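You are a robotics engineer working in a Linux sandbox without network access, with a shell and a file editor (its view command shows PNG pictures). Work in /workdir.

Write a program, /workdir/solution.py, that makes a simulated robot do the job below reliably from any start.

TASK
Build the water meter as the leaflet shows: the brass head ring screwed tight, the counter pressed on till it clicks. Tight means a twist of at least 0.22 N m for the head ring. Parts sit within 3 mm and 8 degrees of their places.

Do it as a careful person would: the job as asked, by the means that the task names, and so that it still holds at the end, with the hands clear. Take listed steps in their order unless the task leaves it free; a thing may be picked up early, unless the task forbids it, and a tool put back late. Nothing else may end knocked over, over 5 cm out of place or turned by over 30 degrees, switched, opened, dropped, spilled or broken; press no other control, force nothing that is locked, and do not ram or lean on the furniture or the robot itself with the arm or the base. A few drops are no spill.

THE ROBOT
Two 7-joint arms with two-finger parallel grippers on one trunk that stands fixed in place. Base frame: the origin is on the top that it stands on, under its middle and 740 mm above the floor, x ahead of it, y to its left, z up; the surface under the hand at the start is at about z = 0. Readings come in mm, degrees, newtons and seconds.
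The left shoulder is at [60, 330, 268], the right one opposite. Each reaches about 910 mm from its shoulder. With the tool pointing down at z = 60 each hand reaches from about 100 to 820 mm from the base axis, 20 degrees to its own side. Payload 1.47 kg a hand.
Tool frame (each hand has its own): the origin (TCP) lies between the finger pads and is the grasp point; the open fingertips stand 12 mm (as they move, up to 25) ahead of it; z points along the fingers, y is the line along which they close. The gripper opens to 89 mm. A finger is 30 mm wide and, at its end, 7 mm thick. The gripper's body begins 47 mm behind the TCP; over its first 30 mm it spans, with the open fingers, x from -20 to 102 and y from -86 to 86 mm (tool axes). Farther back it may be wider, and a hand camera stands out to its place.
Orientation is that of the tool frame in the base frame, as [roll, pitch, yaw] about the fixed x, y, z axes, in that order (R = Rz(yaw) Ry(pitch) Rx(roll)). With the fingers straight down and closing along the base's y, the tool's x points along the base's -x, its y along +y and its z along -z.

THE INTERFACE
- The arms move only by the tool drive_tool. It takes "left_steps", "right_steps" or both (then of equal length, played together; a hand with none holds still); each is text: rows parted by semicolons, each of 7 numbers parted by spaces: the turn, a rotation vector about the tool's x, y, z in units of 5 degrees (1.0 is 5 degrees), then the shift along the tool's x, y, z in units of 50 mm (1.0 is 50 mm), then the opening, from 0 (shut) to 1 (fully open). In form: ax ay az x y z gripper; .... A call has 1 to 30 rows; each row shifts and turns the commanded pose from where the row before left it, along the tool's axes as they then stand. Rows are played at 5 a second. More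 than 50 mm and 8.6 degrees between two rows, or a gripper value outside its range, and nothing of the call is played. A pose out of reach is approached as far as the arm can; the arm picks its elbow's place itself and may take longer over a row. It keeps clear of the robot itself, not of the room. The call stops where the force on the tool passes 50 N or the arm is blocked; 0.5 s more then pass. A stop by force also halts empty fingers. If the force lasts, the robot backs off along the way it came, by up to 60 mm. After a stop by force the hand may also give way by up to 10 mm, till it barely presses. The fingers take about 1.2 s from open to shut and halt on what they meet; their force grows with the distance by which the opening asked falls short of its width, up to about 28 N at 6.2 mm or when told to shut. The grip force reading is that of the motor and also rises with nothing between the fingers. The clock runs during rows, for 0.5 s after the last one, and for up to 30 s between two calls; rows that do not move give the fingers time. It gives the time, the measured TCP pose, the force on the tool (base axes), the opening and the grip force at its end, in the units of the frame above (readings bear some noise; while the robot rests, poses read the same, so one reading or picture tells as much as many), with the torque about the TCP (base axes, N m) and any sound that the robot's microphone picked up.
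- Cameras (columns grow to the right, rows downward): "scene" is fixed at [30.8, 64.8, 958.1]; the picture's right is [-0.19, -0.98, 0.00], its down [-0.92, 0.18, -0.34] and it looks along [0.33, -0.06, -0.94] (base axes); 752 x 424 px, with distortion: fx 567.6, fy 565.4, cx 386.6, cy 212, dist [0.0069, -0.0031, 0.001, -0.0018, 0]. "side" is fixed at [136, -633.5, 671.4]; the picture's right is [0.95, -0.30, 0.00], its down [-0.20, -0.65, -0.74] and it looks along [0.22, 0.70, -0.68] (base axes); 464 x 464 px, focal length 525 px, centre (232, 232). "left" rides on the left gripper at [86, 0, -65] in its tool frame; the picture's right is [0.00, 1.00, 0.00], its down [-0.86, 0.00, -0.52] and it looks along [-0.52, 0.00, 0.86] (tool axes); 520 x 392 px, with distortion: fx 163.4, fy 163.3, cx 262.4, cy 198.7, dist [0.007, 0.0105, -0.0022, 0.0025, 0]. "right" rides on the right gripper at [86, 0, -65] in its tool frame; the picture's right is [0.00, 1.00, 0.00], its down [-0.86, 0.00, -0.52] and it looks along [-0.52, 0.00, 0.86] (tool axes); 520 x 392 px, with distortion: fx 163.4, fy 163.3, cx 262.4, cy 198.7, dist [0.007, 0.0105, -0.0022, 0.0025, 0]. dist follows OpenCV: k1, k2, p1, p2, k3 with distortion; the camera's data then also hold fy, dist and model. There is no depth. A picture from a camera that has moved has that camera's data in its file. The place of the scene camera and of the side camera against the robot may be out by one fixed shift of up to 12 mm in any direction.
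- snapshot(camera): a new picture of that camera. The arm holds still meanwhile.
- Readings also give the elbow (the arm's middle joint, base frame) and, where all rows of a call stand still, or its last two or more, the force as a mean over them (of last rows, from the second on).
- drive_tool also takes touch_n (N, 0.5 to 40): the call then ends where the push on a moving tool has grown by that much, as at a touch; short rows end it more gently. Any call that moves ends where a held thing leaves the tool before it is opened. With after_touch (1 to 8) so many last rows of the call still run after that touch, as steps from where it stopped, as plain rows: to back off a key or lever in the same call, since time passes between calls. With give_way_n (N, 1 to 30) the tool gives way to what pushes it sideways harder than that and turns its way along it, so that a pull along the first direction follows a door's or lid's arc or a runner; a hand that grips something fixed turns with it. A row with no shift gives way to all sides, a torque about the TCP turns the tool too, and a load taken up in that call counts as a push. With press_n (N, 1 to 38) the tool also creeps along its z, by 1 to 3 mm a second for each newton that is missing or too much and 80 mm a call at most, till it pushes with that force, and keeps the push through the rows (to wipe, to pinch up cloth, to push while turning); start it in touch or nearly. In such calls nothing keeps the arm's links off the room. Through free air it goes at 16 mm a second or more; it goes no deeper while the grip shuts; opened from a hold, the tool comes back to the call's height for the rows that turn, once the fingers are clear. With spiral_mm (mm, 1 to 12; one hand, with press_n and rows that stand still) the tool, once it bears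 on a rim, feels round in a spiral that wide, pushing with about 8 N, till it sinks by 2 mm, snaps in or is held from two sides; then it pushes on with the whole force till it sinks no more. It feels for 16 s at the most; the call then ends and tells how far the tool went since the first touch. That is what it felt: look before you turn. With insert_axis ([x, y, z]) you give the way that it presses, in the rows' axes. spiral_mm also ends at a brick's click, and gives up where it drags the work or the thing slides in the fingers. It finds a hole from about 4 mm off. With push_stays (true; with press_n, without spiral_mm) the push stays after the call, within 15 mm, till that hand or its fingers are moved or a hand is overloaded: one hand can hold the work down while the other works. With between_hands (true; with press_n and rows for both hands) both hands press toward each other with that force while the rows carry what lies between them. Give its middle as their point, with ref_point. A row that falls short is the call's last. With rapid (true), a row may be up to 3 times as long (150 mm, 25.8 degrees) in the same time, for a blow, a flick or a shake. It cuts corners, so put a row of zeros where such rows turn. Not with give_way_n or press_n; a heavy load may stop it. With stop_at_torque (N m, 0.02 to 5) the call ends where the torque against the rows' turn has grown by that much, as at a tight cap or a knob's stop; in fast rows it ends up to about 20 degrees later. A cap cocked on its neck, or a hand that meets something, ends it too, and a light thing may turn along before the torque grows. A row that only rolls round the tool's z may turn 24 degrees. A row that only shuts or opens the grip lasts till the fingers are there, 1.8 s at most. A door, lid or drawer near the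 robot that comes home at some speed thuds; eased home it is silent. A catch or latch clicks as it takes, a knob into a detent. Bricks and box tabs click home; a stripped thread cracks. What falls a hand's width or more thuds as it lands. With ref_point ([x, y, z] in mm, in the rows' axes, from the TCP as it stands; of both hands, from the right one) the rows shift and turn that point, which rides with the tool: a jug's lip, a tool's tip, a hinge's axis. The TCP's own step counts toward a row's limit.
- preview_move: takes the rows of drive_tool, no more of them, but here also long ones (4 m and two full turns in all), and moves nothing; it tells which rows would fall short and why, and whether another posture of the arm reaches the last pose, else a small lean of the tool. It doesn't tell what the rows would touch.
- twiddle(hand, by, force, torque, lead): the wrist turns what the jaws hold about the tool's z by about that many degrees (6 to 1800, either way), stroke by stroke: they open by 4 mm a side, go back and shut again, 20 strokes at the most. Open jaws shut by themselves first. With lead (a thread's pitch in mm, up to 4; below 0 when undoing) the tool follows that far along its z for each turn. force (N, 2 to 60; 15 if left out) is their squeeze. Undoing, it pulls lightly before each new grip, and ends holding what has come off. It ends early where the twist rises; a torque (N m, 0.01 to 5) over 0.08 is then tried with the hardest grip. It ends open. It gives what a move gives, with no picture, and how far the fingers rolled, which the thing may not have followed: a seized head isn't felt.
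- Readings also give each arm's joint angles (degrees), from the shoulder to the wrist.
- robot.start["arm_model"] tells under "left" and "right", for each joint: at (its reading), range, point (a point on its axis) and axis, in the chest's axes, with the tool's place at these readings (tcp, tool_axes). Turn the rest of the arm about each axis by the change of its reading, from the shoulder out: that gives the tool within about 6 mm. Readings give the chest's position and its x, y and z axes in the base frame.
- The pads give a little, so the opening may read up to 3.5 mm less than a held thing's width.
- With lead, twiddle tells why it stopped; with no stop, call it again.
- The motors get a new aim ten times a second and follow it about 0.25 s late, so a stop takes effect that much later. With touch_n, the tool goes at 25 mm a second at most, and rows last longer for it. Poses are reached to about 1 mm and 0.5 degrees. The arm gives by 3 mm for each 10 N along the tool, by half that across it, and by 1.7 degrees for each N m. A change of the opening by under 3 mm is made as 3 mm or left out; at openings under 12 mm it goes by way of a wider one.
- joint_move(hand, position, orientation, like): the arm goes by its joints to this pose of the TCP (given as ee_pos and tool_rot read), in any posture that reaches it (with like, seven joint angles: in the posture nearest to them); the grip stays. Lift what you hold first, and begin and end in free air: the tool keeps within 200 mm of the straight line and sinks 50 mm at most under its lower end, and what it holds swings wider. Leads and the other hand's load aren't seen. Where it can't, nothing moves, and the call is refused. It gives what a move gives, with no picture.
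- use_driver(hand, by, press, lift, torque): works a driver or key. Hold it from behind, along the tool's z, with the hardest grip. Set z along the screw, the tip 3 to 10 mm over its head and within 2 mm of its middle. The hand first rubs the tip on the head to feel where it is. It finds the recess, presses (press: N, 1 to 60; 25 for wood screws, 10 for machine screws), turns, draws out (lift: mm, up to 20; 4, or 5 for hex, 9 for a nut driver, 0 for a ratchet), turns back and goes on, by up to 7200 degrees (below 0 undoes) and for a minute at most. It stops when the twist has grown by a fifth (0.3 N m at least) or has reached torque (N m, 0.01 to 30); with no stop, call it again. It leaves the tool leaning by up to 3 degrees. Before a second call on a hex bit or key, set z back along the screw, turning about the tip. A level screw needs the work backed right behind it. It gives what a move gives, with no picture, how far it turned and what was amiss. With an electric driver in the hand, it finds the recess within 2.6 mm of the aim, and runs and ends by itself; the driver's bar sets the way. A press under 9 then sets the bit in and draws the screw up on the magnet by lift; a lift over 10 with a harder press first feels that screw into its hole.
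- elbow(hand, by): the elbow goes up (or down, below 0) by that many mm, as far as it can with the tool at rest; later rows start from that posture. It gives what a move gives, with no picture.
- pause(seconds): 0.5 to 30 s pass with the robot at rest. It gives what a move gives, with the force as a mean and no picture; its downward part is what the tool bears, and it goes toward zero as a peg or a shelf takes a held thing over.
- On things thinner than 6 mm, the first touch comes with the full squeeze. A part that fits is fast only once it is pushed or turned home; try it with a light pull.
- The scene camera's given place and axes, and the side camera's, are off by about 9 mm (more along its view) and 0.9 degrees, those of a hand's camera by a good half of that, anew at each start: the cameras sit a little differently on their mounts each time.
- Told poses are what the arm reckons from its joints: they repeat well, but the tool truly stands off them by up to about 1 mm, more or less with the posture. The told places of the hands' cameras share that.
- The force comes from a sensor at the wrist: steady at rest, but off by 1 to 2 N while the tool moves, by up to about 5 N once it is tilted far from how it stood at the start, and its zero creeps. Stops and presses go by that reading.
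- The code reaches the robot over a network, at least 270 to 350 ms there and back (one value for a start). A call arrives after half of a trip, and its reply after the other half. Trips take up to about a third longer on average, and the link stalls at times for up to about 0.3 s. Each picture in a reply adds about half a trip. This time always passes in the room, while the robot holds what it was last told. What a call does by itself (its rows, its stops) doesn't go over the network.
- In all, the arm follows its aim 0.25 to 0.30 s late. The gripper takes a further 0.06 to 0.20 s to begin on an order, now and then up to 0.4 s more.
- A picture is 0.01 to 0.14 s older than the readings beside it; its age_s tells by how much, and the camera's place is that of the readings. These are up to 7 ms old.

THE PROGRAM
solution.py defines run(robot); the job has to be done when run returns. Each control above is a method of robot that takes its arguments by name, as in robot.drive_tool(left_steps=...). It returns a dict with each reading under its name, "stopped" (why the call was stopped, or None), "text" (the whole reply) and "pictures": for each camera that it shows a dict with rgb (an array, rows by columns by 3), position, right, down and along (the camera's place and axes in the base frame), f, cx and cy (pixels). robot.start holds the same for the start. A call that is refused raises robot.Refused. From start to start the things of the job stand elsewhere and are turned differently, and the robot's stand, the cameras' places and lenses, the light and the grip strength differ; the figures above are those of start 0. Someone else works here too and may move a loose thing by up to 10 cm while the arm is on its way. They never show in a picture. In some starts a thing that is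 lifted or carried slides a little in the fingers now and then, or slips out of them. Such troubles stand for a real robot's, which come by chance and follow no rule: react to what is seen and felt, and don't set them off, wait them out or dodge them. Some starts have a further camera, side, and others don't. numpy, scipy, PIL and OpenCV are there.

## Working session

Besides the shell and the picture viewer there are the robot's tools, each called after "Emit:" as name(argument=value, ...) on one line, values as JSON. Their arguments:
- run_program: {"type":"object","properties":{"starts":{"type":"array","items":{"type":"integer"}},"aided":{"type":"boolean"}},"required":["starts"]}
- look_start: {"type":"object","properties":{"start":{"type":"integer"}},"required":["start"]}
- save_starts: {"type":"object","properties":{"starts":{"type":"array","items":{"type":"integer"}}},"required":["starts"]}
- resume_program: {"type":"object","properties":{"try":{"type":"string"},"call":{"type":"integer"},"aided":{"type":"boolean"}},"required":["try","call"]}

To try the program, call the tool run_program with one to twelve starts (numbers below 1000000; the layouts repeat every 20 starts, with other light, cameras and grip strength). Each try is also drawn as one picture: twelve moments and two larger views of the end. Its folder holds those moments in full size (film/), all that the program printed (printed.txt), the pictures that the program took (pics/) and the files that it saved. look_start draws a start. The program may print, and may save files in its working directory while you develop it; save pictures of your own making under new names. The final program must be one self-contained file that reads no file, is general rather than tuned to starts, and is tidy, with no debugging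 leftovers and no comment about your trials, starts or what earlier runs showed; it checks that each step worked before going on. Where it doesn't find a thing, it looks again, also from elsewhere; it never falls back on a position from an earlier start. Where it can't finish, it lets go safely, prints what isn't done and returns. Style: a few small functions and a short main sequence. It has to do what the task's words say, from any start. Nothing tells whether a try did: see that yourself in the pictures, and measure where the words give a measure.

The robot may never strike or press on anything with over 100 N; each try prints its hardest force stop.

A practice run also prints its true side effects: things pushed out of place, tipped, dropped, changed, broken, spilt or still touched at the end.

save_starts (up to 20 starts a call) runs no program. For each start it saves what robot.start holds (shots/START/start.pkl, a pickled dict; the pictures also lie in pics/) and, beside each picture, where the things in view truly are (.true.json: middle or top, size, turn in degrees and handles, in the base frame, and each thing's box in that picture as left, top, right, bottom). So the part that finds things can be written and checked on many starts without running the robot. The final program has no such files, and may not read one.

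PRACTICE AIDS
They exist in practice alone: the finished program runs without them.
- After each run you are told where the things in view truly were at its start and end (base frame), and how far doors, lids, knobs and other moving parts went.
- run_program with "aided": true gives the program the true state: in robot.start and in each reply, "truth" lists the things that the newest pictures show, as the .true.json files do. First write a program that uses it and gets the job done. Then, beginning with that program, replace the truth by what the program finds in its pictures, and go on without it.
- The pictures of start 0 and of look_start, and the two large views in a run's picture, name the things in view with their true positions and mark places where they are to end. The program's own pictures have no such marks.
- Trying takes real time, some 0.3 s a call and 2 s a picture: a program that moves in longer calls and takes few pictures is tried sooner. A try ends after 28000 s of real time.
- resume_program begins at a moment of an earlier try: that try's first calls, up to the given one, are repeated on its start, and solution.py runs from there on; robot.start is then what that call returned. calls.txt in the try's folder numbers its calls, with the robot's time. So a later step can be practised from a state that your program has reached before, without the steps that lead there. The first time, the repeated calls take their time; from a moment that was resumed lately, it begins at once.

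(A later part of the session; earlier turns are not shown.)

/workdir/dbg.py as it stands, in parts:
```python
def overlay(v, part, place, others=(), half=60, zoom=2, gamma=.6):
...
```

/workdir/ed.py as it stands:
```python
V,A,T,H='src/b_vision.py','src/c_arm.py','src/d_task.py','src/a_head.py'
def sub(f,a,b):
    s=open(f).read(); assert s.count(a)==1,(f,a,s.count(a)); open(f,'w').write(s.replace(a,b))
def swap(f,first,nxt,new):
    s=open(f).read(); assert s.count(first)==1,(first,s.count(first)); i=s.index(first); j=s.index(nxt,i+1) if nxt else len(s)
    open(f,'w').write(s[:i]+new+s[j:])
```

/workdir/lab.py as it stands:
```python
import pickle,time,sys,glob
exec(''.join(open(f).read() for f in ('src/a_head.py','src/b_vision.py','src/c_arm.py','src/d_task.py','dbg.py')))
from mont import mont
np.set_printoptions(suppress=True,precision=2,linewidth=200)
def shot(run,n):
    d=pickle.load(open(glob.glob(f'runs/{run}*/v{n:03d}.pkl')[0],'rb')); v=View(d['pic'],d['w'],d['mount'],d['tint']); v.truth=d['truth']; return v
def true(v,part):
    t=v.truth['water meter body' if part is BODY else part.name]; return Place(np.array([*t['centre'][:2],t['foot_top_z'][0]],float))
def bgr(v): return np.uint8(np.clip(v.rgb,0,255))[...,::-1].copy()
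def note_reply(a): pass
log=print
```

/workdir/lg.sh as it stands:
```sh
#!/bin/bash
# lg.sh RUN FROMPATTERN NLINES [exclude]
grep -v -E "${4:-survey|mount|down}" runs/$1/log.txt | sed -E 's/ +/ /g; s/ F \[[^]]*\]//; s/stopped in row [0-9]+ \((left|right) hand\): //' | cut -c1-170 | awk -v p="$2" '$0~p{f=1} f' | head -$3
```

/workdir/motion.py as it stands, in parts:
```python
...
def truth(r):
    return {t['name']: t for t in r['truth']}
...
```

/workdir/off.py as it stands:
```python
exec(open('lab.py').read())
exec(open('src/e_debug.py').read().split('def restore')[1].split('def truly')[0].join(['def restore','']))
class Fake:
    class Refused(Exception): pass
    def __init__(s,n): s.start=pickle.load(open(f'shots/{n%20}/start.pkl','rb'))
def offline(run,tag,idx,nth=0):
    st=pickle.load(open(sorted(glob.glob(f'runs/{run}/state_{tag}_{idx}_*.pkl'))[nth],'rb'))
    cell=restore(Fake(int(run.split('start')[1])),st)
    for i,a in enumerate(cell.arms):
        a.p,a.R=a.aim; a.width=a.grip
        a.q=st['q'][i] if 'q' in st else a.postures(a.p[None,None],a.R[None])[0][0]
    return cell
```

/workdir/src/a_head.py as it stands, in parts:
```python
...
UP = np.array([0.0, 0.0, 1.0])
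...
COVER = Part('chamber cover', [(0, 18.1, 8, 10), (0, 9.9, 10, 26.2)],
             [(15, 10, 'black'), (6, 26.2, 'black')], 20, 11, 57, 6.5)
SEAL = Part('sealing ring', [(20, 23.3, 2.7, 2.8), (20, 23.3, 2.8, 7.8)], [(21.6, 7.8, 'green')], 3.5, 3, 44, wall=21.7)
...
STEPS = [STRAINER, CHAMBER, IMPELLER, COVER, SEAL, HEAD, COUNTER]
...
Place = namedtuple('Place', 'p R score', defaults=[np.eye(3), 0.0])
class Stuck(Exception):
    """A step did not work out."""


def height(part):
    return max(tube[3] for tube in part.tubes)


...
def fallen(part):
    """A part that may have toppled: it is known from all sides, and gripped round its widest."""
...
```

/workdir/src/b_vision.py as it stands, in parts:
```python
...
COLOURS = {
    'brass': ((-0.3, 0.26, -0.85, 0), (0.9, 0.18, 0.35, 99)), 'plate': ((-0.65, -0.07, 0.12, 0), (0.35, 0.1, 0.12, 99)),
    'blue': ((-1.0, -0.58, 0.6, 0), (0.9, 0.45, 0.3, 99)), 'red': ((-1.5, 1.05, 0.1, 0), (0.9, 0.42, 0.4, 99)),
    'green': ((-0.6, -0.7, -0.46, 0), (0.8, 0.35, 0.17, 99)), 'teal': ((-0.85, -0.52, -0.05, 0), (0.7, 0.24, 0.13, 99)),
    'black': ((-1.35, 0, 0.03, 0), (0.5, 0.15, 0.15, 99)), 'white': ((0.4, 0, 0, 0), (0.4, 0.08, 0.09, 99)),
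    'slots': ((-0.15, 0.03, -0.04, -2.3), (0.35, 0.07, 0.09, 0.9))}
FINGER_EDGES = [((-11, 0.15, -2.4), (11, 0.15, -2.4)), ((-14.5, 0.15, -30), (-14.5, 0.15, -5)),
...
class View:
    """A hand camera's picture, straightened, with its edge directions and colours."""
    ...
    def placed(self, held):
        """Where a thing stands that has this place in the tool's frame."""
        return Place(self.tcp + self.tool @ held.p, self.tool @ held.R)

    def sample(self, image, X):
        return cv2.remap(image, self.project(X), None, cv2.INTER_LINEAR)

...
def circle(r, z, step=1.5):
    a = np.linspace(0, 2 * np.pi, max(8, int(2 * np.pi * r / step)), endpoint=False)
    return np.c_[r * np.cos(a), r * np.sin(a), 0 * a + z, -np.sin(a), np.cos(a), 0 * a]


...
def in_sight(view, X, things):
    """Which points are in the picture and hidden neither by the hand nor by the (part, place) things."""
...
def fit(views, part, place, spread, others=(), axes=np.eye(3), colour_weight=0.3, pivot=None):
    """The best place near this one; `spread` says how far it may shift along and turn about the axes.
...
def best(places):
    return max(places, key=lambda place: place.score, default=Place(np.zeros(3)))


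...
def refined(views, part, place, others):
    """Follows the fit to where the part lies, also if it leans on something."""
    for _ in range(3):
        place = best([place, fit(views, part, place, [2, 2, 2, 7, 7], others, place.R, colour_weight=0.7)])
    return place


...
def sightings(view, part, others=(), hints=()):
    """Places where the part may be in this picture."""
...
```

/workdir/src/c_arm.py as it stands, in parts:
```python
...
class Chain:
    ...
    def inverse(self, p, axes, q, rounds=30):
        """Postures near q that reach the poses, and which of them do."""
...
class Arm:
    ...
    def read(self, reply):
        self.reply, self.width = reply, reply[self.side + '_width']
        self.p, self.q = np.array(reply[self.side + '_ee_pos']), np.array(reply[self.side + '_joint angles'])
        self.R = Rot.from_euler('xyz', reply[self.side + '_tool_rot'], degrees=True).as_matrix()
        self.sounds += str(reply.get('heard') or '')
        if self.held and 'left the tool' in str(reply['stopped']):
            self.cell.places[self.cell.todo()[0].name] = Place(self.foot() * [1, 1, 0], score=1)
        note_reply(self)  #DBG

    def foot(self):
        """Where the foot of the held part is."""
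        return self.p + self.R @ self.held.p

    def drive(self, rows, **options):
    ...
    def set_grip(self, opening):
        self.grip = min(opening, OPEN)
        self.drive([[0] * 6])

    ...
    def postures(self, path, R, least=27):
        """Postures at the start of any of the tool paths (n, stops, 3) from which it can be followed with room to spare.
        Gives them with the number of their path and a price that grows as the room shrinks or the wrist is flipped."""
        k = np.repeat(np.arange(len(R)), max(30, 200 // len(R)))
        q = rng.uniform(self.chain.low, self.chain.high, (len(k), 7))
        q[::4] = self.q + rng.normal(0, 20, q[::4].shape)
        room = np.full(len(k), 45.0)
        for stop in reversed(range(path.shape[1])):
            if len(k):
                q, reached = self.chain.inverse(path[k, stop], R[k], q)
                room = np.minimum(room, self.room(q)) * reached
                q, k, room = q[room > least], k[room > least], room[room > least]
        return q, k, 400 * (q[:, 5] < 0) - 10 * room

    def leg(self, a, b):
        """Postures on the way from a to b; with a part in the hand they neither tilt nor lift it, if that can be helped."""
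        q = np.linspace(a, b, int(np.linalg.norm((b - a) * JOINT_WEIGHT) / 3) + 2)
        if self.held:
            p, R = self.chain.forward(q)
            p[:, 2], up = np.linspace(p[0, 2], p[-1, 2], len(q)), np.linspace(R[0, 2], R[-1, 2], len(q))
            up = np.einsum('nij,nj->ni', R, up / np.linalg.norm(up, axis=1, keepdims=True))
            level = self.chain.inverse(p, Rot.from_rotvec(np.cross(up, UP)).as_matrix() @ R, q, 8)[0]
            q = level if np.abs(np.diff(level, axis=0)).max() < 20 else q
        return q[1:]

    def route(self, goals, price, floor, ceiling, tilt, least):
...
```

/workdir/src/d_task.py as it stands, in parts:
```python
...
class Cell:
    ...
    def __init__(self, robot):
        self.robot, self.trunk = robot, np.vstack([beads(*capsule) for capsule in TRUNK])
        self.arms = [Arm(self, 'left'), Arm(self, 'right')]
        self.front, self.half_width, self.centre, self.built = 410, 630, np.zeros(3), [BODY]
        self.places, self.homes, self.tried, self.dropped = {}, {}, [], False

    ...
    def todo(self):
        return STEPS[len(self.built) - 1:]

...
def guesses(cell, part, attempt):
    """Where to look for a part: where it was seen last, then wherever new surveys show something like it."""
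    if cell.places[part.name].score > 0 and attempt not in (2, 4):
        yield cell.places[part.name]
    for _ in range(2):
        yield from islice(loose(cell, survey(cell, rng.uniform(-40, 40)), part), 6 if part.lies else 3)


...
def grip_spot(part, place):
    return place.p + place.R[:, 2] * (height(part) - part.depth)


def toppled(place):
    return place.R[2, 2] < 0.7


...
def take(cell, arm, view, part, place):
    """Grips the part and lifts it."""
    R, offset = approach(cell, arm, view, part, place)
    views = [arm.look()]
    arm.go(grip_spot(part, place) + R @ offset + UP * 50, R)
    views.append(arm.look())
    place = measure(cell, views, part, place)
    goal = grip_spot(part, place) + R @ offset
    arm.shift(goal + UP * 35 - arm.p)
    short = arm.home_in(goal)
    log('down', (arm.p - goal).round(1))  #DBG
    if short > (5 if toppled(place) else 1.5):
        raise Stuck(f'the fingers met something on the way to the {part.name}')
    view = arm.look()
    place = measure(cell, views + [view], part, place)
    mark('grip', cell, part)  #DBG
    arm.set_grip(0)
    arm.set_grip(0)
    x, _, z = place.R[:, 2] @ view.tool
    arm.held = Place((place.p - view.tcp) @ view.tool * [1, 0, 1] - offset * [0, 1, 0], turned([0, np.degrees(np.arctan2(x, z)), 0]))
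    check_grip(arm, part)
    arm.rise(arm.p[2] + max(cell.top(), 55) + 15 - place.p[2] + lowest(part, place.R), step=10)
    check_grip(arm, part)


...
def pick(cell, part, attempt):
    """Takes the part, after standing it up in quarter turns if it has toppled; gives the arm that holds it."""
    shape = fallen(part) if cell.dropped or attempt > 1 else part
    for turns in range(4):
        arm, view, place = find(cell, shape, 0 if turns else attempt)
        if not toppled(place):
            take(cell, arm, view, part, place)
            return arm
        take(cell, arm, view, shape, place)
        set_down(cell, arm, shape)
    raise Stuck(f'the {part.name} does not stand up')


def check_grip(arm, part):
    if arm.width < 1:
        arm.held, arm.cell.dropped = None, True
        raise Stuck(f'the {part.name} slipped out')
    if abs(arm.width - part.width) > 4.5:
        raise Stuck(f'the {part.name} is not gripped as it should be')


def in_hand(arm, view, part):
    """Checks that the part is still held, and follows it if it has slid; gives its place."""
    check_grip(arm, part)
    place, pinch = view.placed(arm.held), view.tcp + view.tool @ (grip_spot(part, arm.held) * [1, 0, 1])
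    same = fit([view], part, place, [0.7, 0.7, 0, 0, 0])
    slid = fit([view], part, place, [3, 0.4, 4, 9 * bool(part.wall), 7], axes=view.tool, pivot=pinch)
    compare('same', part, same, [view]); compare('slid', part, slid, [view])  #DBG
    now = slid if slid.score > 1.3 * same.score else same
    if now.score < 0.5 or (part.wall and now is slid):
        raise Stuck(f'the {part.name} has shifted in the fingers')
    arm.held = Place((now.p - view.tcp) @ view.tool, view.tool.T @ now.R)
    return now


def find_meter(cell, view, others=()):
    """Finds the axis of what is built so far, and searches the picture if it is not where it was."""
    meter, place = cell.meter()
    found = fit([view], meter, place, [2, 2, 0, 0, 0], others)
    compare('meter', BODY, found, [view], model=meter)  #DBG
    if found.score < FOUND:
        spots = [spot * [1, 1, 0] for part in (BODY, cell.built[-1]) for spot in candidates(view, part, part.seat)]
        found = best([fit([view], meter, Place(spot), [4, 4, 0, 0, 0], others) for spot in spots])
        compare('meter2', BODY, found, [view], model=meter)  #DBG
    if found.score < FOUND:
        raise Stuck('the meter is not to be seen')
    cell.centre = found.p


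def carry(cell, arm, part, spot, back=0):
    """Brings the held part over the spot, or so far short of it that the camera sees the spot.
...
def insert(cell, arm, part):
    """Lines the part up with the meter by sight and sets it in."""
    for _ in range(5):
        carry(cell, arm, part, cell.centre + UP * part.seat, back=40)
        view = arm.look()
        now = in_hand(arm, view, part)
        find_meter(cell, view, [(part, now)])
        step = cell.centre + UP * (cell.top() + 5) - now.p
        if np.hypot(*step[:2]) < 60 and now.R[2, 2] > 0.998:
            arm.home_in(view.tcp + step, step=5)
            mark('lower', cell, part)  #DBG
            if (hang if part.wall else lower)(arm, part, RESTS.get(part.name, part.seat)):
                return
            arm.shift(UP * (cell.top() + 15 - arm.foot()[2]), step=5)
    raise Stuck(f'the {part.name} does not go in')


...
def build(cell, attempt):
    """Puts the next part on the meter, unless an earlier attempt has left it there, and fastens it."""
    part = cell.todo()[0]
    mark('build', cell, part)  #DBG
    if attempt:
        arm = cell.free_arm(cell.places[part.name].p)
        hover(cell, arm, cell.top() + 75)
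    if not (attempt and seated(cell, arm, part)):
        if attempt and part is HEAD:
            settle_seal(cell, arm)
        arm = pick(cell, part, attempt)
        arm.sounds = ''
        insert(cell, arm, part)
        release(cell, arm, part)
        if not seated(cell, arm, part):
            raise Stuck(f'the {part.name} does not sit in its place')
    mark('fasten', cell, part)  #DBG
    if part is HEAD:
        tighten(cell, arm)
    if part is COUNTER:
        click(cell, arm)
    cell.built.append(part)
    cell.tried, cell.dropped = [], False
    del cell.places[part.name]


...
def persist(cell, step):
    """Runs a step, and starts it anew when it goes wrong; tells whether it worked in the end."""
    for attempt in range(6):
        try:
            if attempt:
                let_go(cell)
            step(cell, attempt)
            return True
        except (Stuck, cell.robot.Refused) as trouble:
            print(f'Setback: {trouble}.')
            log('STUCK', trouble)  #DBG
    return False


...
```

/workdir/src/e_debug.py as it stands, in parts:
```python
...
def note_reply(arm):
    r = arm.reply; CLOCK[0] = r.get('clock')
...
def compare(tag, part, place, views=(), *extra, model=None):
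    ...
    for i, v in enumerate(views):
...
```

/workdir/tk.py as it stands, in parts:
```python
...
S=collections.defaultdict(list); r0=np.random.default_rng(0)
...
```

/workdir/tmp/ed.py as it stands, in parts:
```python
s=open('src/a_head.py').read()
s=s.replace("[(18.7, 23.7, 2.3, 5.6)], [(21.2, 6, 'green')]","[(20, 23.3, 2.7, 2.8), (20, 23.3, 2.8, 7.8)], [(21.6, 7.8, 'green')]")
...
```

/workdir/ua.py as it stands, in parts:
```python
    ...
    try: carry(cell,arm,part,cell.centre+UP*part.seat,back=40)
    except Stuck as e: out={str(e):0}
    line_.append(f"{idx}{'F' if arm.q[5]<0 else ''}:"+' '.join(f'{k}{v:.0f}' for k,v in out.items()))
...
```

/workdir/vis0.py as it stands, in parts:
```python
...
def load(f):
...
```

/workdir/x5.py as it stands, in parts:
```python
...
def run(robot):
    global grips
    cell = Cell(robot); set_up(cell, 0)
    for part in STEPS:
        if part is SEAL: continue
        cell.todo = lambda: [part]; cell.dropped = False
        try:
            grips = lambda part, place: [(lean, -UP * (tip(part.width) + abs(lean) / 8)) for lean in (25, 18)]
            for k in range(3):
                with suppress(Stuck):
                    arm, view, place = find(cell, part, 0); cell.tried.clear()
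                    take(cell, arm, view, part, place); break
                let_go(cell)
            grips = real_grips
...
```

```bash
cd /workdir && cat > e1.py <<'E'
from ed import *
sub(H,'''    """A step did not work out."""
''','''    """A step did not work out."""


class Slipped(Exception):
    """The part has left the fingers."""
''')
sub(A,'''        if self.held and 'left the tool' in str(reply['stopped']):
            self.cell.places[self.cell.todo()[0].name] = Place(self.foot() * [1, 1, 0], score=1)
        note_reply(self)  #DBG
''','''        note_reply(self)  #DBG
        if self.held and (self.width < 1 or 'left the tool' in str(reply['stopped'])):
            name = self.cell.todo()[0].name
            self.cell.places[name], self.held, self.aim = Place(self.foot() * [1, 1, 0], score=1), None, (self.p, self.R)
            raise Slipped(f'the {name} slipped out')
''')
sub(A,'''            level = self.chain.inverse(p, Rot.from_rotvec(np.cross(up, UP)).as_matrix() @ R, q, 8)[0]
            q = level if np.abs(np.diff(level, axis=0)).max() < 20 else q
        return q[1:]
''','''            for axes in (Rot.from_rotvec(np.cross(up, UP)).as_matrix() @ R, R):
                level = self.chain.inverse(p, axes, q, 8)[0]
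                if np.abs(np.diff(level, axis=0)).max() < 20:
                    return level[1:]
        return q[1:]
''')
sub(A,"        return q, k, 400 * (q[:, 5] < 0) - 10 * room","        return q, k, 400 * (q[:, 5] * (self.q[5] if self.held else 1) < 0) - 10 * room")
sub(A,"Gives them with the number of their path and a price that grows as the room shrinks or the wrist is flipped.","Gives them with the number of their path and a price, which is high for little room or for flipping the wrist.")
swap(T,'def check_grip(','def find_meter(','''def check_grip(arm, part):
    if abs(arm.width - part.width) > (2.5 if part.wall else 4.5):
        raise Stuck(f'the {part.name} is not gripped as it should be')


def in_hand(arm, view, part):
    """Checks that the part is still held, and follows it if it has slid down; gives its place.
    A seal that has slid hangs aslant, and has to be taken anew."""
    check_grip(arm, part)
    place, pinch = view.placed(arm.held), view.tcp + view.tool @ (grip_spot(part, arm.held) * [1, 0, 1])
    same = fit([view], part, place, [0.7, 0.7, 0, 0, 0])
    slid = fit([view], part, place, [0.7, 0.7, 4, *[8 * bool(part.wall)] * 2], pivot=pinch)
    compare('same', part, same, [view]); compare('slid', part, slid, [view])  #DBG
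    now = slid if slid.score > (1.3 if part.wall else 1.15) * same.score else same
    if now.score < 0.5 or (part.wall and now is slid):
        raise Stuck(f'the {part.name} has shifted in the fingers')
    arm.held = Place((now.p - view.tcp) @ view.tool, view.tool.T @ now.R)
    return now


''')
sub(T,"    if short > (5 if toppled(place) else 1.5):","    if short > (12 if toppled(place) else 1.5):")
sub(T,"    arm.set_grip(0)\n    arm.set_grip(0)\n","    cell.handled = True\n    arm.set_grip(0)\n    arm.set_grip(0)\n")
sub(T,"self.places, self.homes, self.tried, self.dropped =","self.places, self.homes, self.tried, self.handled =")
sub(T,"fallen(part) if cell.dropped or attempt > 1","fallen(part) if cell.handled or attempt > 1")
sub(T,"cell.tried, cell.dropped = [], False","cell.tried, cell.handled = [], False")
sub(T,"if np.hypot(*step[:2]) < 60 and now.R[2, 2] > 0.998:","if np.hypot(*step[:2]) < 60:")
sub(T,"    for _ in range(5):\n        carry(","    for _ in range(3):\n        carry(")
sub(T,"for attempt in range(6):\n        try:","for attempt in range(8):\n        try:")
sub(T,"except (Stuck, cell.robot.Refused)","except (Stuck, Slipped, cell.robot.Refused)")
sub(T,"attempt not in (2, 4)","attempt not in (3, 6)")
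E
python e1.py && sed -i 's/cell.dropped/cell.handled/g; s/except Stuck as e/except (Stuck, Slipped) as e/' x5.py && python ua.py 072_start25 072_start11 072_start18 073_start11 073_start101 073_start103 073_start106 073_start25; ./lg.sh 073_start103 "mark build impeller" 30 "survey|mount|down|posture"
```

```text
072_start25 0F:n2 t24 z72 d355 | 1F:n2 t18 z73 d275 | 1:n2 t0 z70 d245 | 2F:n2 t15 z81 d340 | 2F:n2 t21 z83 d320 | 2F:n2 t15 z81 d292 | 2F:n2 t20 z83 d338 | 2F:n2 t20 z83 d300 | 2F:n2 t15 z81 d313
072_start11 0:n2 t0 z70 d146 | 1:n2 t0 z70 d254 | 2F:n2 t14 z81 d265 | 2F:n2 t13 z80 d237 | 2F:n2 t22 z84 d273 | 2F:n2 t0 z79 d200 | 3F:n2 t0 z88 d125 | 4:n2 t0 z98 d290 | 5:n2 t0 z98 d353 | 6:n2 t0 z98 d213
072_start18 0:n2 t0 z70 d187 | 1:n2 t0 z70 d297 | 2:n2 t0 z79 d204 | 3:n2 t0 z88 d168 | 4F:n2 t0 z98 d160 | 5F:n2 t13 z99 d387 | 6F:n2 t0 z98 d265
073_start11 0:n2 t0 z70 d153 | 1:n2 t0 z70 d287 | 2F:n2 t0 z79 d219 | 2:n2 t0 z79 d248
073_start101 0F:n2 t0 z70 d323 | 1:n2 t0 z70 d113 | 2F:n2 t0 z79 d166
073_start103 0:n2 t0 z70 d132 | 1:n2 t0 z70 d194 | 2:n2 t0 z79 d248 | 3:n2 t0 z88 d154 | 4:n2 t0 z98 d170 | 4:n2 t0 z98 d171 | 5:n2 t0 z98 d249 | 6:n2 t0 z98 d298
073_start106 ! | 0F:n7 t14 z259 d1292 | 0:n2 t0 z70 d201 | 1:n2 t0 z70 d346 | 2:n2 t0 z79 d241 | 3:n2 t0 z88 d261 | 4:n2 t0 z98 d279 | 5:n2 t0 z98 d150 | 6:n2 t0 z98 d93
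073_start25 0F:n2 t24 z73 d361 | 0:n2 t0 z70 d290 | 0F:n2 t13 z71 d286 | 1:n2 t0 z70 d244 | 2:n2 t0 z79 d321 | 3:n2 t0 z88 d175 | 4:n2 t0 z98 d242 | 4:n2 t0 z98 d232 | 5:n2 t0 z98 d132 | 5:n2 t0 z98 d122 | 6:n2 t0 z98 d279
== mark build impeller 209.7
v013 find impeller q 1.34 p [119.8 47.1 3. ] t 0 err [0.8 1.1 2.4] tt 0
approach left tried 2 trouble 818.0 1412.0 price 437.0 [-0. -0. -1.] [ -0. -0. -24.89] room [88.81] [ 44. -33. 25. 162. 18. 50. 93.] 69.0
v015 level impeller q 1.56 p [118.1 45.6 -0.6] t 0 err [-0.9 -0.4 -1.2] tt 0 [1.42 1.76] 1.09
v016 level impeller q 1.58 p [118.4 45.7 -0.6] t 0 err [-0.6 -0.3 -1.2] tt 0 [1.42 1.77 1.7 ] 1.1
== mark grip impeller 240.4
v017 same impeller q 1.35 p [ 315.5 -103.2 79.3] t 0 err [-0.5 0.8 -0.3] tt 0
v017 slid impeller q 1.43 p [ 313.5 -102.3 78.3] t 2 err [-1.8 1.4 -1.3] tt 0
v017 meter body q 1.23 p [ 352.7 -116.6 0. ] t 0 err [-0.3 0.4 0. ] tt 0
== mark lower impeller 268.8
 miss 43.0
 * 274.7 left [ 352.5 -116.7 87.6] w 10.8 "touch
 miss -0.7
 miss -0.7
 true release ([354.0, -117.0, 50.0], [26.0, 73.0], 0) tcp [ 352.5 -116.8 87.6] w 10.8 28.0
v018 seated impeller q 0.32 p [ 351.7 -116.7 24.2] t 0 err [-2.3 0.3 -2.4] tt 1
== mark fasten impeller 282.4
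== mark build chamber cover 282.4
v019 find chamber c q 0.67 p [397.7 5.1 3. ] t 0 err [ 4.7 0.1 -1.9] tt 0
v019 find chamber c q 0.43 p [60.4 4.1 3. ] t 0 err [-332.6 -0.9 -1.9] tt 0
v020 find chamber c q 0.64 p [397.8 4.8 3. ] t 0 err [ 4.8 -0.2 -1.9] tt 0
v020 find chamber c q 0.62 p [ 20.2 555.7 3. ] t 0 err [-372.8 550.7 -1.9] tt 0
v020 find chamber c q 0.50 p [-47.5 682.1 3. ] t 0 err [-440.5 677.1 -1.9] tt 0
v020 find chamber c q 0.41 p [-100.1 -342.4 3. ] t 0 err [-493.1 -347.4 -1.9] tt 0
refused [ 86. 109. -134. 151. 58. 127. -56.] [52.01] True
refused [ 86. 109. -134. 151. 58. 127. -56.] [52.01] True
refused [ 86. 109. -134. 151. 58. 127. -66.] [52.02] True
refused [ 86. 109. -134. 151. 58. 127. -56.] [52.01] True
refused [ 86. 109. -134. 151. 58. 127. -56.] [52.01] True
refused [ 86. 109. -134. 151. 58. 127. -56.] [52.01] True
```

```bash
cd /workdir && grep -h -E "find +chamber c" runs/05[6-9]*/log.txt runs/07[23]*/log.txt | sed -E 's/ +/ /g' | awk '{gsub(/[][]/," "); print $6, $14,$15,$16}' | sort -n | head -22 | tr '\n' ';'; python - <<'E'
import cv2,glob,numpy as np,re
L=[]
for d in glob.glob('runs/05[6-9]*')+glob.glob('runs/07[23]*'):
    for m in re.finditer(r'v(\d+) find +chamber c +q ([\d.]+) .*err \[(.*?)\]',open(d+'/log.txt').read()):
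        if abs(np.array(m[3].split(),float)).max()<10: L.append((float(m[2]),d,int(m[1])))
L=sorted(set(L))[:8]; print(L)
exec(open('lab.py').read())
ims=[]
for q,d,n in L:
    dd=pickle.load(open(f'{d}/v{n:03d}.pkl','rb')); v=View(dd['pic'],dd['w'],dd['mount'],dd['tint']); v.truth=dd['truth']
    pl=best(sightings(v,COVER,[],[true(v,COVER).p*[1,1,0]])[:1])
    ims.append(overlay(v,COVER,pl,half=50,zoom=3))
cv2.imwrite('tmp/a.png',np.vstack([np.hstack(ims[:4]),np.hstack(ims[4:])]))
E
```

```text
0.41 -493.1 -347.4 -1.9;0.43 -332.6 -0.9 -1.9;0.50 -440.5 677.1 -1.9;0.56 -72.4 -209.8 -1.9;0.62 -372.8 550.7 -1.9;0.64 4.8 -0.2 -1.9;0.67 -269.1 -611. -1.9;0.67 4.7 0.1 -1.9;0.72 136.3 -358.5 -1.9;0.74 4.4 1.1 -1.9;0.79 3.7 0.6 -1.9;0.84 180.6 -341.4 -1.9;0.88 3.9 0.2 -1.9;0.91 4. -0.8 -1.9;0.92 218. -352.4 -1.9;0.96 0.5 -0.5 -1.9;0.96 4.6 -2.1 3.1;0.98 -1.2 -0.8 -1.9;1.04 4.7 -1.8 3.1;1.30 -0.9 -0.9 -1.9;1.48 -2.4 0.7 -1.9;1.61 0.1 1.2 -1.9;[(0.64, 'runs/073_start103', 20), (0.67, 'runs/073_start103', 19), (0.74, 'runs/073_start103', 24), (0.79, 'runs/059_start14', 19), (0.88, 'runs/073_start25', 35), (0.91, 'runs/073_start106', 28), (0.96, 'runs/059_start18', 19), (0.96, 'runs/072_start9', 41)]
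```

View /workdir/tmp/a.png

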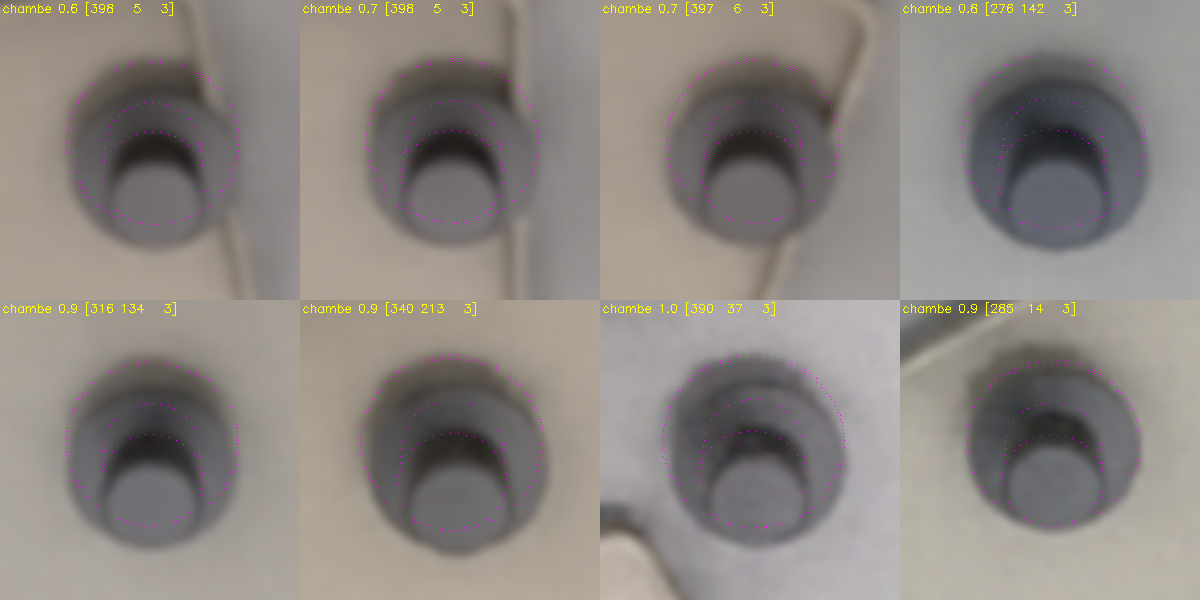

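```bash
cd /workdir && cat > uk.py <<'E'
exec(open('lab.py').read())
import re
def load(d,n):
    dd=pickle.load(open(f'{d}/v{n:03d}.pkl','rb')); v=View(dd['pic'],dd['w'],dd['mount'],dd['tint']); v.truth=dd['truth']; return v
rows={}
for d in sorted(glob.glob('runs/05[89]*')+glob.glob('runs/07[23]*')):
    L=open(d+'/log.txt').read()
    for tag,n in sorted(set(re.findall(r'v(\d+) (find|level|same|seated) +chamber c',L))):
        tag,n=n,int(tag); v=load(d,n); t=v.truth.get(COVER.name)
        if not t or t['tilt']>3: continue
        pl=fit([v],COVER,true(v,COVER),[.7,.7,0,0,0],colour_weight=.3)
        for r,z,_ in COVER.colours:
            X=circle(r,z,2)[:,:3]+pl.p; X=X[in_sight(v,X,[(COVER,pl)])]
            if len(X)>3: rows.setdefault((tag,r),[]).append(np.median(v.sample(v.tone,X[None])[0],0))
for k,r in sorted(rows.items()):
    r=np.array(r); print(k,len(r),'bright',np.percentile(r[:,0],[0,10,50,90,100]),'rg',np.percentile(r[:,1],[0,50,100]),'bg',np.percentile(r[:,2],[0,50,100]))
E
python uk.py
```

```text
('find', 6) 28 bright [-1.3  -1.07 -0.72 -0.42 -0.28] rg [-0.02  0.    0.02] bg [0.02 0.04 0.06]
('find', 15) 28 bright [-1.43 -1.26 -0.96 -0.63 -0.5 ] rg [-0.01  0.01  0.03] bg [0.01 0.04 0.05]
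('level', 6) 51 bright [-1.75 -1.55 -1.29 -0.5  -0.4 ] rg [-0.01  0.01  0.04] bg [-0.02  0.02  0.05]
('level', 15) 51 bright [-2.28 -1.9  -1.45 -0.72 -0.54] rg [-0.02  0.01  0.05] bg [-0.04  0.03  0.05]
('same', 6) 24 bright [-2.1  -1.97 -1.7  -1.33 -1.1 ] rg [-0.    0.02  0.06] bg [-0.03  0.01  0.03]
('same', 15) 24 bright [-2.5  -2.41 -1.92 -1.7  -1.67] rg [-0.03  0.02  0.06] bg [-0.03  0.06  0.11]
('seated', 6) 27 bright [-1.38 -1.21 -1.1  -0.96 -0.87] rg [-0.02  0.    0.03] bg [0.01 0.04 0.07]
('seated', 15) 27 bright [-1.52 -1.31 -1.13 -0.97 -0.94] rg [-0.01  0.01  0.05] bg [-0.01  0.04  0.06]
```

```bash
cd /workdir && cat > uk.py <<'E'
exec(open('lab.py').read())
import re
def load(d,n):
    dd=pickle.load(open(f'{d}/v{n:03d}.pkl','rb')); v=View(dd['pic'],dd['w'],dd['mount'],dd['tint']); v.truth=dd['truth']; return v
VAR={'old':((-1.35,0,.03,0),(.5,.15,.15,99)),'a':((-1.2,.01,.04,0),(.6,.06,.06,99)),'b':((-1.25,.01,.04,0),(.75,.06,.06,99)),'c':((-1.1,.01,.04,0),(.55,.05,.05,99)),'d':((-1.2,.01,.04,0),(.65,.1,.1,99))}
out={k:[] for k in VAR}
for d in sorted(glob.glob('runs/05[89]*')+glob.glob('runs/07[23]*'))[int(sys.argv[1])::2]:
    L=open(d+'/log.txt').read()
    for n in sorted(set(re.findall(r'v(\d+) find +chamber c',L)))[:1]:
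        v=load(d,int(n)); t=v.truth.get(COVER.name)
        if not t or t['tilt']>3: continue
        tp=true(v,COVER).p
        for k,c in VAR.items():
            COLOURS['black']=c; S=sightings(v,COVER,[],[tp*[1,1,0]+[2,-2,0]])
            ok=best([s for s in S if np.hypot(*(s.p-tp)[:2])<15]); bad=best([s for s in S if np.hypot(*(s.p-tp)[:2])>25])
            out[k].append((ok.score,np.hypot(*(ok.p-tp)[:2]),bad.score,len([s for s in S[1:] if np.hypot(*(s.p-tp)[:2])<15])>0))
pickle.dump(out,open(f'tmp/o{sys.argv[1]}.pkl','wb'))
E
(python uk.py 0 & python uk.py 1; wait); python - <<'E'
import pickle,numpy as np
np.set_printoptions(precision=2,suppress=True,linewidth=200)
a,b=[pickle.load(open(f'/workdir/tmp/o{i}.pkl','rb')) for i in (0,1)]
for k in a:
    r=np.array(a[k]+b[k],float); print(k,len(r),'true',np.sort(r[:,0])[:5],'err',np.sort(r[:,1])[::-1][:5],'false',np.sort(r[:,2])[::-1][:5],'cand',r[:,3].mean())
E
```

```text
old 24 true [0.65 0.66 0.88 0.9  0.93] err [5.04 4.67 4.63 4.02 3.7 ] false [1.01 0.93 0.86 0.85 0.84] cand 0.7083333333333334
a 24 true [1.2  1.48 1.66 1.66 1.76] err [2.93 2.53 2.23 2.19 2.09] false [0.71 0.69 0.63 0.62 0.62] cand 1.0
b 24 true [1.4  1.68 1.71 1.77 1.92] err [2.96 2.53 2.23 2.2  2.09] false [0.71 0.71 0.64 0.62 0.62] cand 1.0
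c 24 true [1.24 1.53 1.63 1.67 1.82] err [2.95 2.55 2.22 2.2  2.07] false [0.69 0.6  0.58 0.57 0.55] cand 1.0
d 24 true [1.31 1.62 1.85 1.86 1.89] err [2.95 2.5  2.25 2.2  2.12] false [0.84 0.83 0.8  0.79 0.79] cand 1.0
```

```bash
cd /workdir && cat > e1.py <<'E'
from ed import *
sub(V,"""    'slots': ((-0.15, 0.03, -0.04, -2.3), (0.35, 0.07, 0.09, 0.9))}""","""    'slots': ((-0.15, 0.03, -0.04, -2.3), (0.35, 0.07, 0.09, 0.9)), 'slate': ((-1.25, 0.01, 0.04, 0), (0.7, 0.06, 0.06, 99))}""")
sub(H,"[(15, 10, 'black'), (6, 26.2, 'black')]","[(15, 10, 'slate'), (6, 26.2, 'slate')]")
E
python e1.py; ls runs/073_start100/pics | head -30 | tr '\n' ' '; cat runs/073_start100/pics/002_left.json; cat > uk.py <<'E'
exec(open('lab.py').read())
import re,json,collections
def load(d,n):
    dd=pickle.load(open(f'{d}/v{n:03d}.pkl','rb')); v=View(dd['pic'],dd['w'],dd['mount'],dd['tint']); v.truth=dd['truth']; return v
out=collections.defaultdict(list)
for d in sorted(glob.glob('runs/05[89]*')+glob.glob('runs/07[23]*'))[int(sys.argv[1])::2]:
    L=open(d+'/log.txt').read()
    for part in STEPS:
      for n in sorted(set(re.findall(rf'v(\d+) find +{part.name[:9]}',L)))[:1]:
        v=load(d,int(n)); t=v.truth.get(part.name)
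        if not t or t['tilt']>3: continue
        tp=true(v,part).p
        S=sightings(v,part,[],[tp*[1,1,0]+[2,-2,0]])
        others=[np.array(t['centre']) for k,t in v.truth.items() if 'tray' not in k and 'leaflet' not in k]
        ok=best([s for s in S if np.hypot(*(s.p-tp)[:2])<15]); bad=best([s for s in S if min(np.hypot(*(s.p-o)[:2]) for o in others)>25])
        out[part.name].append((ok.score,np.hypot(*(ok.p-tp)[:2]),bad.score,len([s for s in S[1:] if np.hypot(*(s.p-tp)[:2])<15])>0))
pickle.dump(dict(out),open(f'tmp/o{sys.argv[1]}.pkl','wb'))
E
(python uk.py 0 & python uk.py 1; wait); cat > um.py <<'E'
import pickle,numpy as np
np.set_printoptions(precision=2,suppress=True,linewidth=200)
a,b=[pickle.load(open(f'/workdir/tmp/o{i}.pkl','rb')) for i in (0,1)]
for k in a:
    r=np.array(a[k]+b[k],float); print(k[-8:],len(r),'true',np.sort(r[:,0])[:5],'err',np.sort(r[:,1])[::-1][:4],'false',np.sort(r[:,2])[::-1][:4],'cand',r[:,3].mean().round(2))
E
python um.py
```

```text
000_left.json 000_left.png 000_right.json 000_right.png 000_scene.json 000_scene.png 000_side.json 000_side.png 011_left.json 011_left.png 015_left.json 015_left.png 018_left.json 018_left.png 023_left.json 023_left.png 030_right.json 030_right.png 034_right.json 034_right.png 037_right.json 037_right.png 041_right.json 041_right.png 049_left.json 049_left.png 068_left.json 068_left.png 072_left.json 072_left.png r basket 28 true [1.43 1.44 1.46 1.48 1.48] err [2.52 2.35 2.13 2.07] false [0.84 0.69 0.63 0.6 ] cand 1.0
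 chamber 28 true [0.87 0.91 0.99 0.99 1.01] err [3.72 2.46 2.36 2.32] false [0.25 0.21 0.18 0.18] cand 1.0
impeller 28 true [0.94 0.95 1.22 1.24 1.31] err [2.37 2.27 2.2  2.16] false [0.33 0.26 0.24 0.23] cand 1.0
er cover 24 true [1.32 1.6  1.68 1.71 1.85] err [2.96 2.53 2.23 2.2 ] false [0.71 0.71 0.62 0.62] cand 1.0
ing ring 25 true [1.71 1.71 1.73 1.78 1.79] err [4.64 2.65 2.36 2.22] false [0.27 0.24 0.22 0.21] cand 1.0
ead ring 25 true [1.48 1.5  1.57 1.61 1.62] err [3.65 3.64 3.1  3.03] false [0.48 0.46 0.42 0.41] cand 1.0
counter 25 true [1.6  1.73 1.92 1.92 1.99] err [3.41 3.04 2.97 2.92] false [0.34 0.32 0.28 0.27] cand 1.0cat: runs/073_start100/pics/002_left.json: No such file or directory
```

```bash
cd /workdir && cat > un.py <<'E'
import glob,re,sys,collections,json,numpy as np
Q=collections.defaultdict(list)
for pat in sys.argv[1:]:
  for d in glob.glob(f'runs/{pat}*'):
    s=int(d.split('start')[1])%20; T={}
    for f in glob.glob(f'shots/{s}/pics/*.true.json'):
        j=json.load(open(f)); j=j if isinstance(j,list) else j.get('things',j)
        for t in j: T[t['name'].replace('water meter body','body')[:9].strip()]=t
    for m in re.finditer(r'survey +(.{4,9}?) +q ([\d.]+) p \[(.*?)\]',open(d+'/log.txt').read()):
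        Q[m[1].strip()].append((float(m[2]),round(float(np.hypot(*(np.array(m[3].split(),float)-T[m[1].strip()]['centre'])[:2])))),) 
for k,v in Q.items(): print(k,len(v),'low',sorted(v)[:4],'far',sorted(v,key=lambda x:-x[1])[:3])
E
python un.py 058 059 072 073; ./lg.sh 073_start25 "mark build sealing" 45 "survey|mount|down|posture"; ./lg.sh 073_start103 "mark build sealing" 12 "survey|mount|down|posture"
```

```text
body 28 low [(1.16, 3), (1.3, 2), (1.31, 3), (1.33, 2)] far [(1.56, 4), (1.16, 3), (1.44, 3)]
counter 28 low [(2.08, 2), (2.17, 3), (2.43, 3), (2.43, 7)] far [(2.43, 7), (2.8, 6), (2.82, 5)]
head ring 28 low [(2.18, 3), (2.19, 3), (2.22, 1), (2.53, 3)] far [(3.06, 5), (2.76, 5), (2.68, 4)]
sealing r 28 low [(1.13, 1), (1.16, 2), (1.69, 1), (1.78, 1)] far [(2.73, 8), (2.0, 7), (2.68, 6)]
chamber c 28 low [(1.62, 1), (2.01, 3), (2.24, 1), (2.3, 3)] far [(2.75, 3), (2.3, 3), (3.15, 3)]
impeller 28 low [(1.2, 5), (1.22, 2), (1.22, 2), (1.26, 2)] far [(1.41, 6), (1.2, 5), (1.44, 4)]
measuring 28 low [(1.32, 2), (1.36, 3), (1.39, 3), (1.41, 3)] far [(2.31, 7), (1.8, 5), (1.9, 5)]
strainer 28 low [(1.16, 6), (1.31, 2), (1.38, 2), (1.46, 2)] far [(1.16, 6), (1.65, 5), (1.6, 5)]
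== mark build sealing ring 704.2
v042 find sealing r q 2.45 p [ 159.4 -327.8 3. ] t 0 err [-1.6 0.2 -2.1] tt 0
approach right tried 6 trouble 769.0 3093.0 price 411.0 [-0.37 0.44 -0.82] [ 13.5 21.7 -23.53] room [87.55] [ 56. -94. -83. 158. -49. 98. -91.] 63.0
v044 level sealing r q 2.34 p [ 161.5 -328.1 4.9] t 0 err [ 0.5 -0.1 -0.2] tt 0 [2.54 2.19] 1.01
v045 level sealing r q 2.34 p [ 161.3 -328.1 4.5] t 0 err [ 0.3 -0.1 -0.6] tt 0 [2.53 2.2 2.31] 1.01
== mark grip sealing ring 746.4
v046 same sealing r q 0.96 p [ 267.6 -104.9 98.4] t 0 err [-0.4 0.1 5.3] tt 15
v046 slid sealing r q 1.75 p [ 266.2 -106.4 87. ] t 5 err [-1.8 -1.1 -6.1] tt 15
STUCK the sealing ring has shifted in the fingers
 * 769.4 right [ 177.9 -312.4 120.1] w 3.7 "touch
 * 772.2 right [ 178.2 -312.5 114.9] w 3.7 "touch
 * 774.8 right [ 178.1 -312.8 112.8] w 3.7 "touch
 * 777.4 right [ 177.8 -312.3 110. ] w 3.7 "touch
 true release ([163.0, -327.0, 84.0], [75.0, 93.0], 10) tcp [ 177.6 -312.3 110.4] w 3.7 24.4
== mark build sealing ring 783.7
v048 seated sealing r q 0.06 p [264.3 -71.7 42. ] t 0 err [101.3 251.3 36.9] tt 0
v048 caught sealing r q 0.04 p [266.2 -70.6 58.1] t 36 err [105.5 252.1 52.3] tt 0
v049 find sealing r q 2.34 p [ 160.7 -323.2 3. ] t 0 err [-2.3 -0.2 -2.1] tt 0
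approach right tried 8 trouble 962.0 3710.0 price 616.0 [-0.37 -0.44 -0.82] [ 13.5 -21.7 -23.53] room [87.61] [ 94. -62. -73. 156. -52. 104. -160.] 43.0
v051 level sealing r q 2.18 p [ 162.1 -322.2 4.5] t 0 err [-0.9 0.8 -0.6] tt 0 [2.35 2.06] 1.0
v052 level sealing r q 2.07 p [ 162. -322.1 4.7] t 0 err [-1. 0.9 -0.4] tt 0 [2.34 2.07 1.87] 1.01
== mark grip sealing ring 828.3
v053 same sealing r q 2.19 p [285.9 -97.1 98.1] t 1 err [-1.1 -0.1 2. ] tt 6
v053 slid sealing r q 2.41 p [287. -96.8 94.4] t 5 err [-0.3 0. -1.7] tt 6
v053 meter body q 1.72 p [264.9 -72.6 0. ] t 0 err [-2.1 -0.6 0. ] tt 0
== mark lower sealing ring 848.3
 hang 0.7
 true release ([266.0, -71.0, 71.0], [65.0, 76.0], 3) tcp [250.5 -85.4 99.9] w 3.7 24.1
v055 seated sealing r q 0.81 p [264.4 -74.3 46.9] t 0 err [-0.6 -0.3 -2.2] tt 14
v055 caught sealing r q 0.38 p [263.1 -74.7 57.4] t 28 err [-0.1 -0.1 7.9] tt 14
== mark fasten sealing ring 873.4
== mark build head ring 873.4
v056 find head ring q 1.96 p [ 240.5 -222.1 3. ] t 0 err [-1.5 1.9 -1.9] tt 0
approach right tried 3 trouble 942.0 2332.0 price 513.0 [-0.09 0.05 -0.99] [ -0. -0. -22.53] room [95.69] [ 90. -54. -64. 161. -48. 62. 98.] 31.0
v058 level head ring q 2.10 p [ 239.3 -222.9 3.9] t 0 err [-2.7 1.1 -1. ] tt 0 [2.12 2.13] 1.03
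v059 level head ring q 2.03 p [ 241. -223. 5.6] t 0 err [-1. 1. 0.7] tt 0 [1.89 1.97 2.34] 1.03
== mark grip head ring 899.0
 * 904.9 right [ 241.3 -224.2 81.7] w 21.6 'the held thing left the tool
STUCK the head ring slipped out
== mark build head ring 908.1
v060 seated head ring q 0.08 p [265.5 -70.2 40.9] t 0 err [ 24.5 154.8 36. ] tt 0
v062 seated sealing r q 0.95 p [264.3 -73.5 48.5] t 0 err [-0.7 0.5 -0.6] tt 14
v062 caught sealing r q 0.50 p [264.7 -73.8 58.3] t 33 err [-2.4 0.7 8.6] tt 14
v063 find head ring q 2.84 p [ 260.3 -197. 30.3] t 95 err [18.4 11. 6.7] tt 0
v066 rests head ring q 1.17 p [ 246.3 -227.9 1.8] t 2 err [ 4.9 -2.4 -3.1] tt 0 4 [-0.03 0.03 1. ]
== mark build sealing ring 578.8
v037 find sealing r q 1.82 p [ 252.5 -315.1 3. ] t 0 err [-2.5 0.9 -2.1] tt 0
approach right tried 2 trouble 353.0 1202.0 price -26.0 [-0.4 0.14 -0.91] [ 13.5 21.7 -23.53] room [100.1] [ 87. -64. -78. 154. -42. 78. -107.] 28.0
v039 level sealing r q 2.60 p [ 253.7 -314.9 6.6] t 0 err [-1.3 1.1 1.5] tt 0 [2.51 2.72] 1.01
v040 level sealing r q 2.61 p [ 253.5 -315.1 6.6] t 0 err [-1.5 0.9 1.5] tt 0 [2.51 2.72 2.78] 1.01
== mark grip sealing ring 624.6
v041 same sealing r q 1.29 p [ 352.3 -154.6 98.5] t 0 err [-1.7 -0.6 -1.6] tt 10
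v041 slid sealing r q 1.67 p [ 352.7 -153.6 101.9] t 5 err [-1. 0.4 1.8] tt 10
STUCK the sealing ring has shifted in the fingers
 * 652.9 right [ 257.6 -293.1 38.2] w 3.6 "touch
 * 655.5 right [ 257.5 -293.1 38.2] w 3.6 "touch
 true release ([254.0, -315.0, 12.0], [4.0, 21.0], 8) tcp [ 257.5 -293.1 38.2] w 3.6 25.4
```

```bash
cd /workdir && grep -E "^   \* 7(69|72|74|77)\." runs/073_start25/log.txt | cut -c1-150; grep -n -E "^ *[0-9]+ .*7(6[5-9]|7[0-9])\.[0-9]" runs/073_start25/calls.txt | cut -c1-260 | head -12
```

```text
   * 769.4 right [ 177.9 -312.4  120.1] w 3.7 F [2.3, 1.9, -1.0] "stopped in row 5 (right hand): touch
   * 772.2 right [ 178.2 -312.5  114.9] w 3.7 F [2.1, 1.1, -0.8] "stopped in row 4 (right hand): touch
   * 774.8 right [ 178.1 -312.8  112.8] w 3.7 F [2.3, 1.3, -1.0] "stopped in row 3 (right hand): touch
   * 777.4 right [ 177.8 -312.3  110. ] w 3.7 F [3.1, 1.5, -0.8] "stopped in row 3 (right hand): touch
438:438 765.7 s drive_tool
439:439 767.7 s drive_tool
440:440 769.4 s drive_tool
441:441 770.7 s pause
442:442 772.2 s drive_tool
443:443 773.5 s pause
444:444 774.8 s drive_tool
445:445 776.1 s pause
446:446 777.4 s drive_tool
447:447 778.7 s pause
448:448 779.9 s pause
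```

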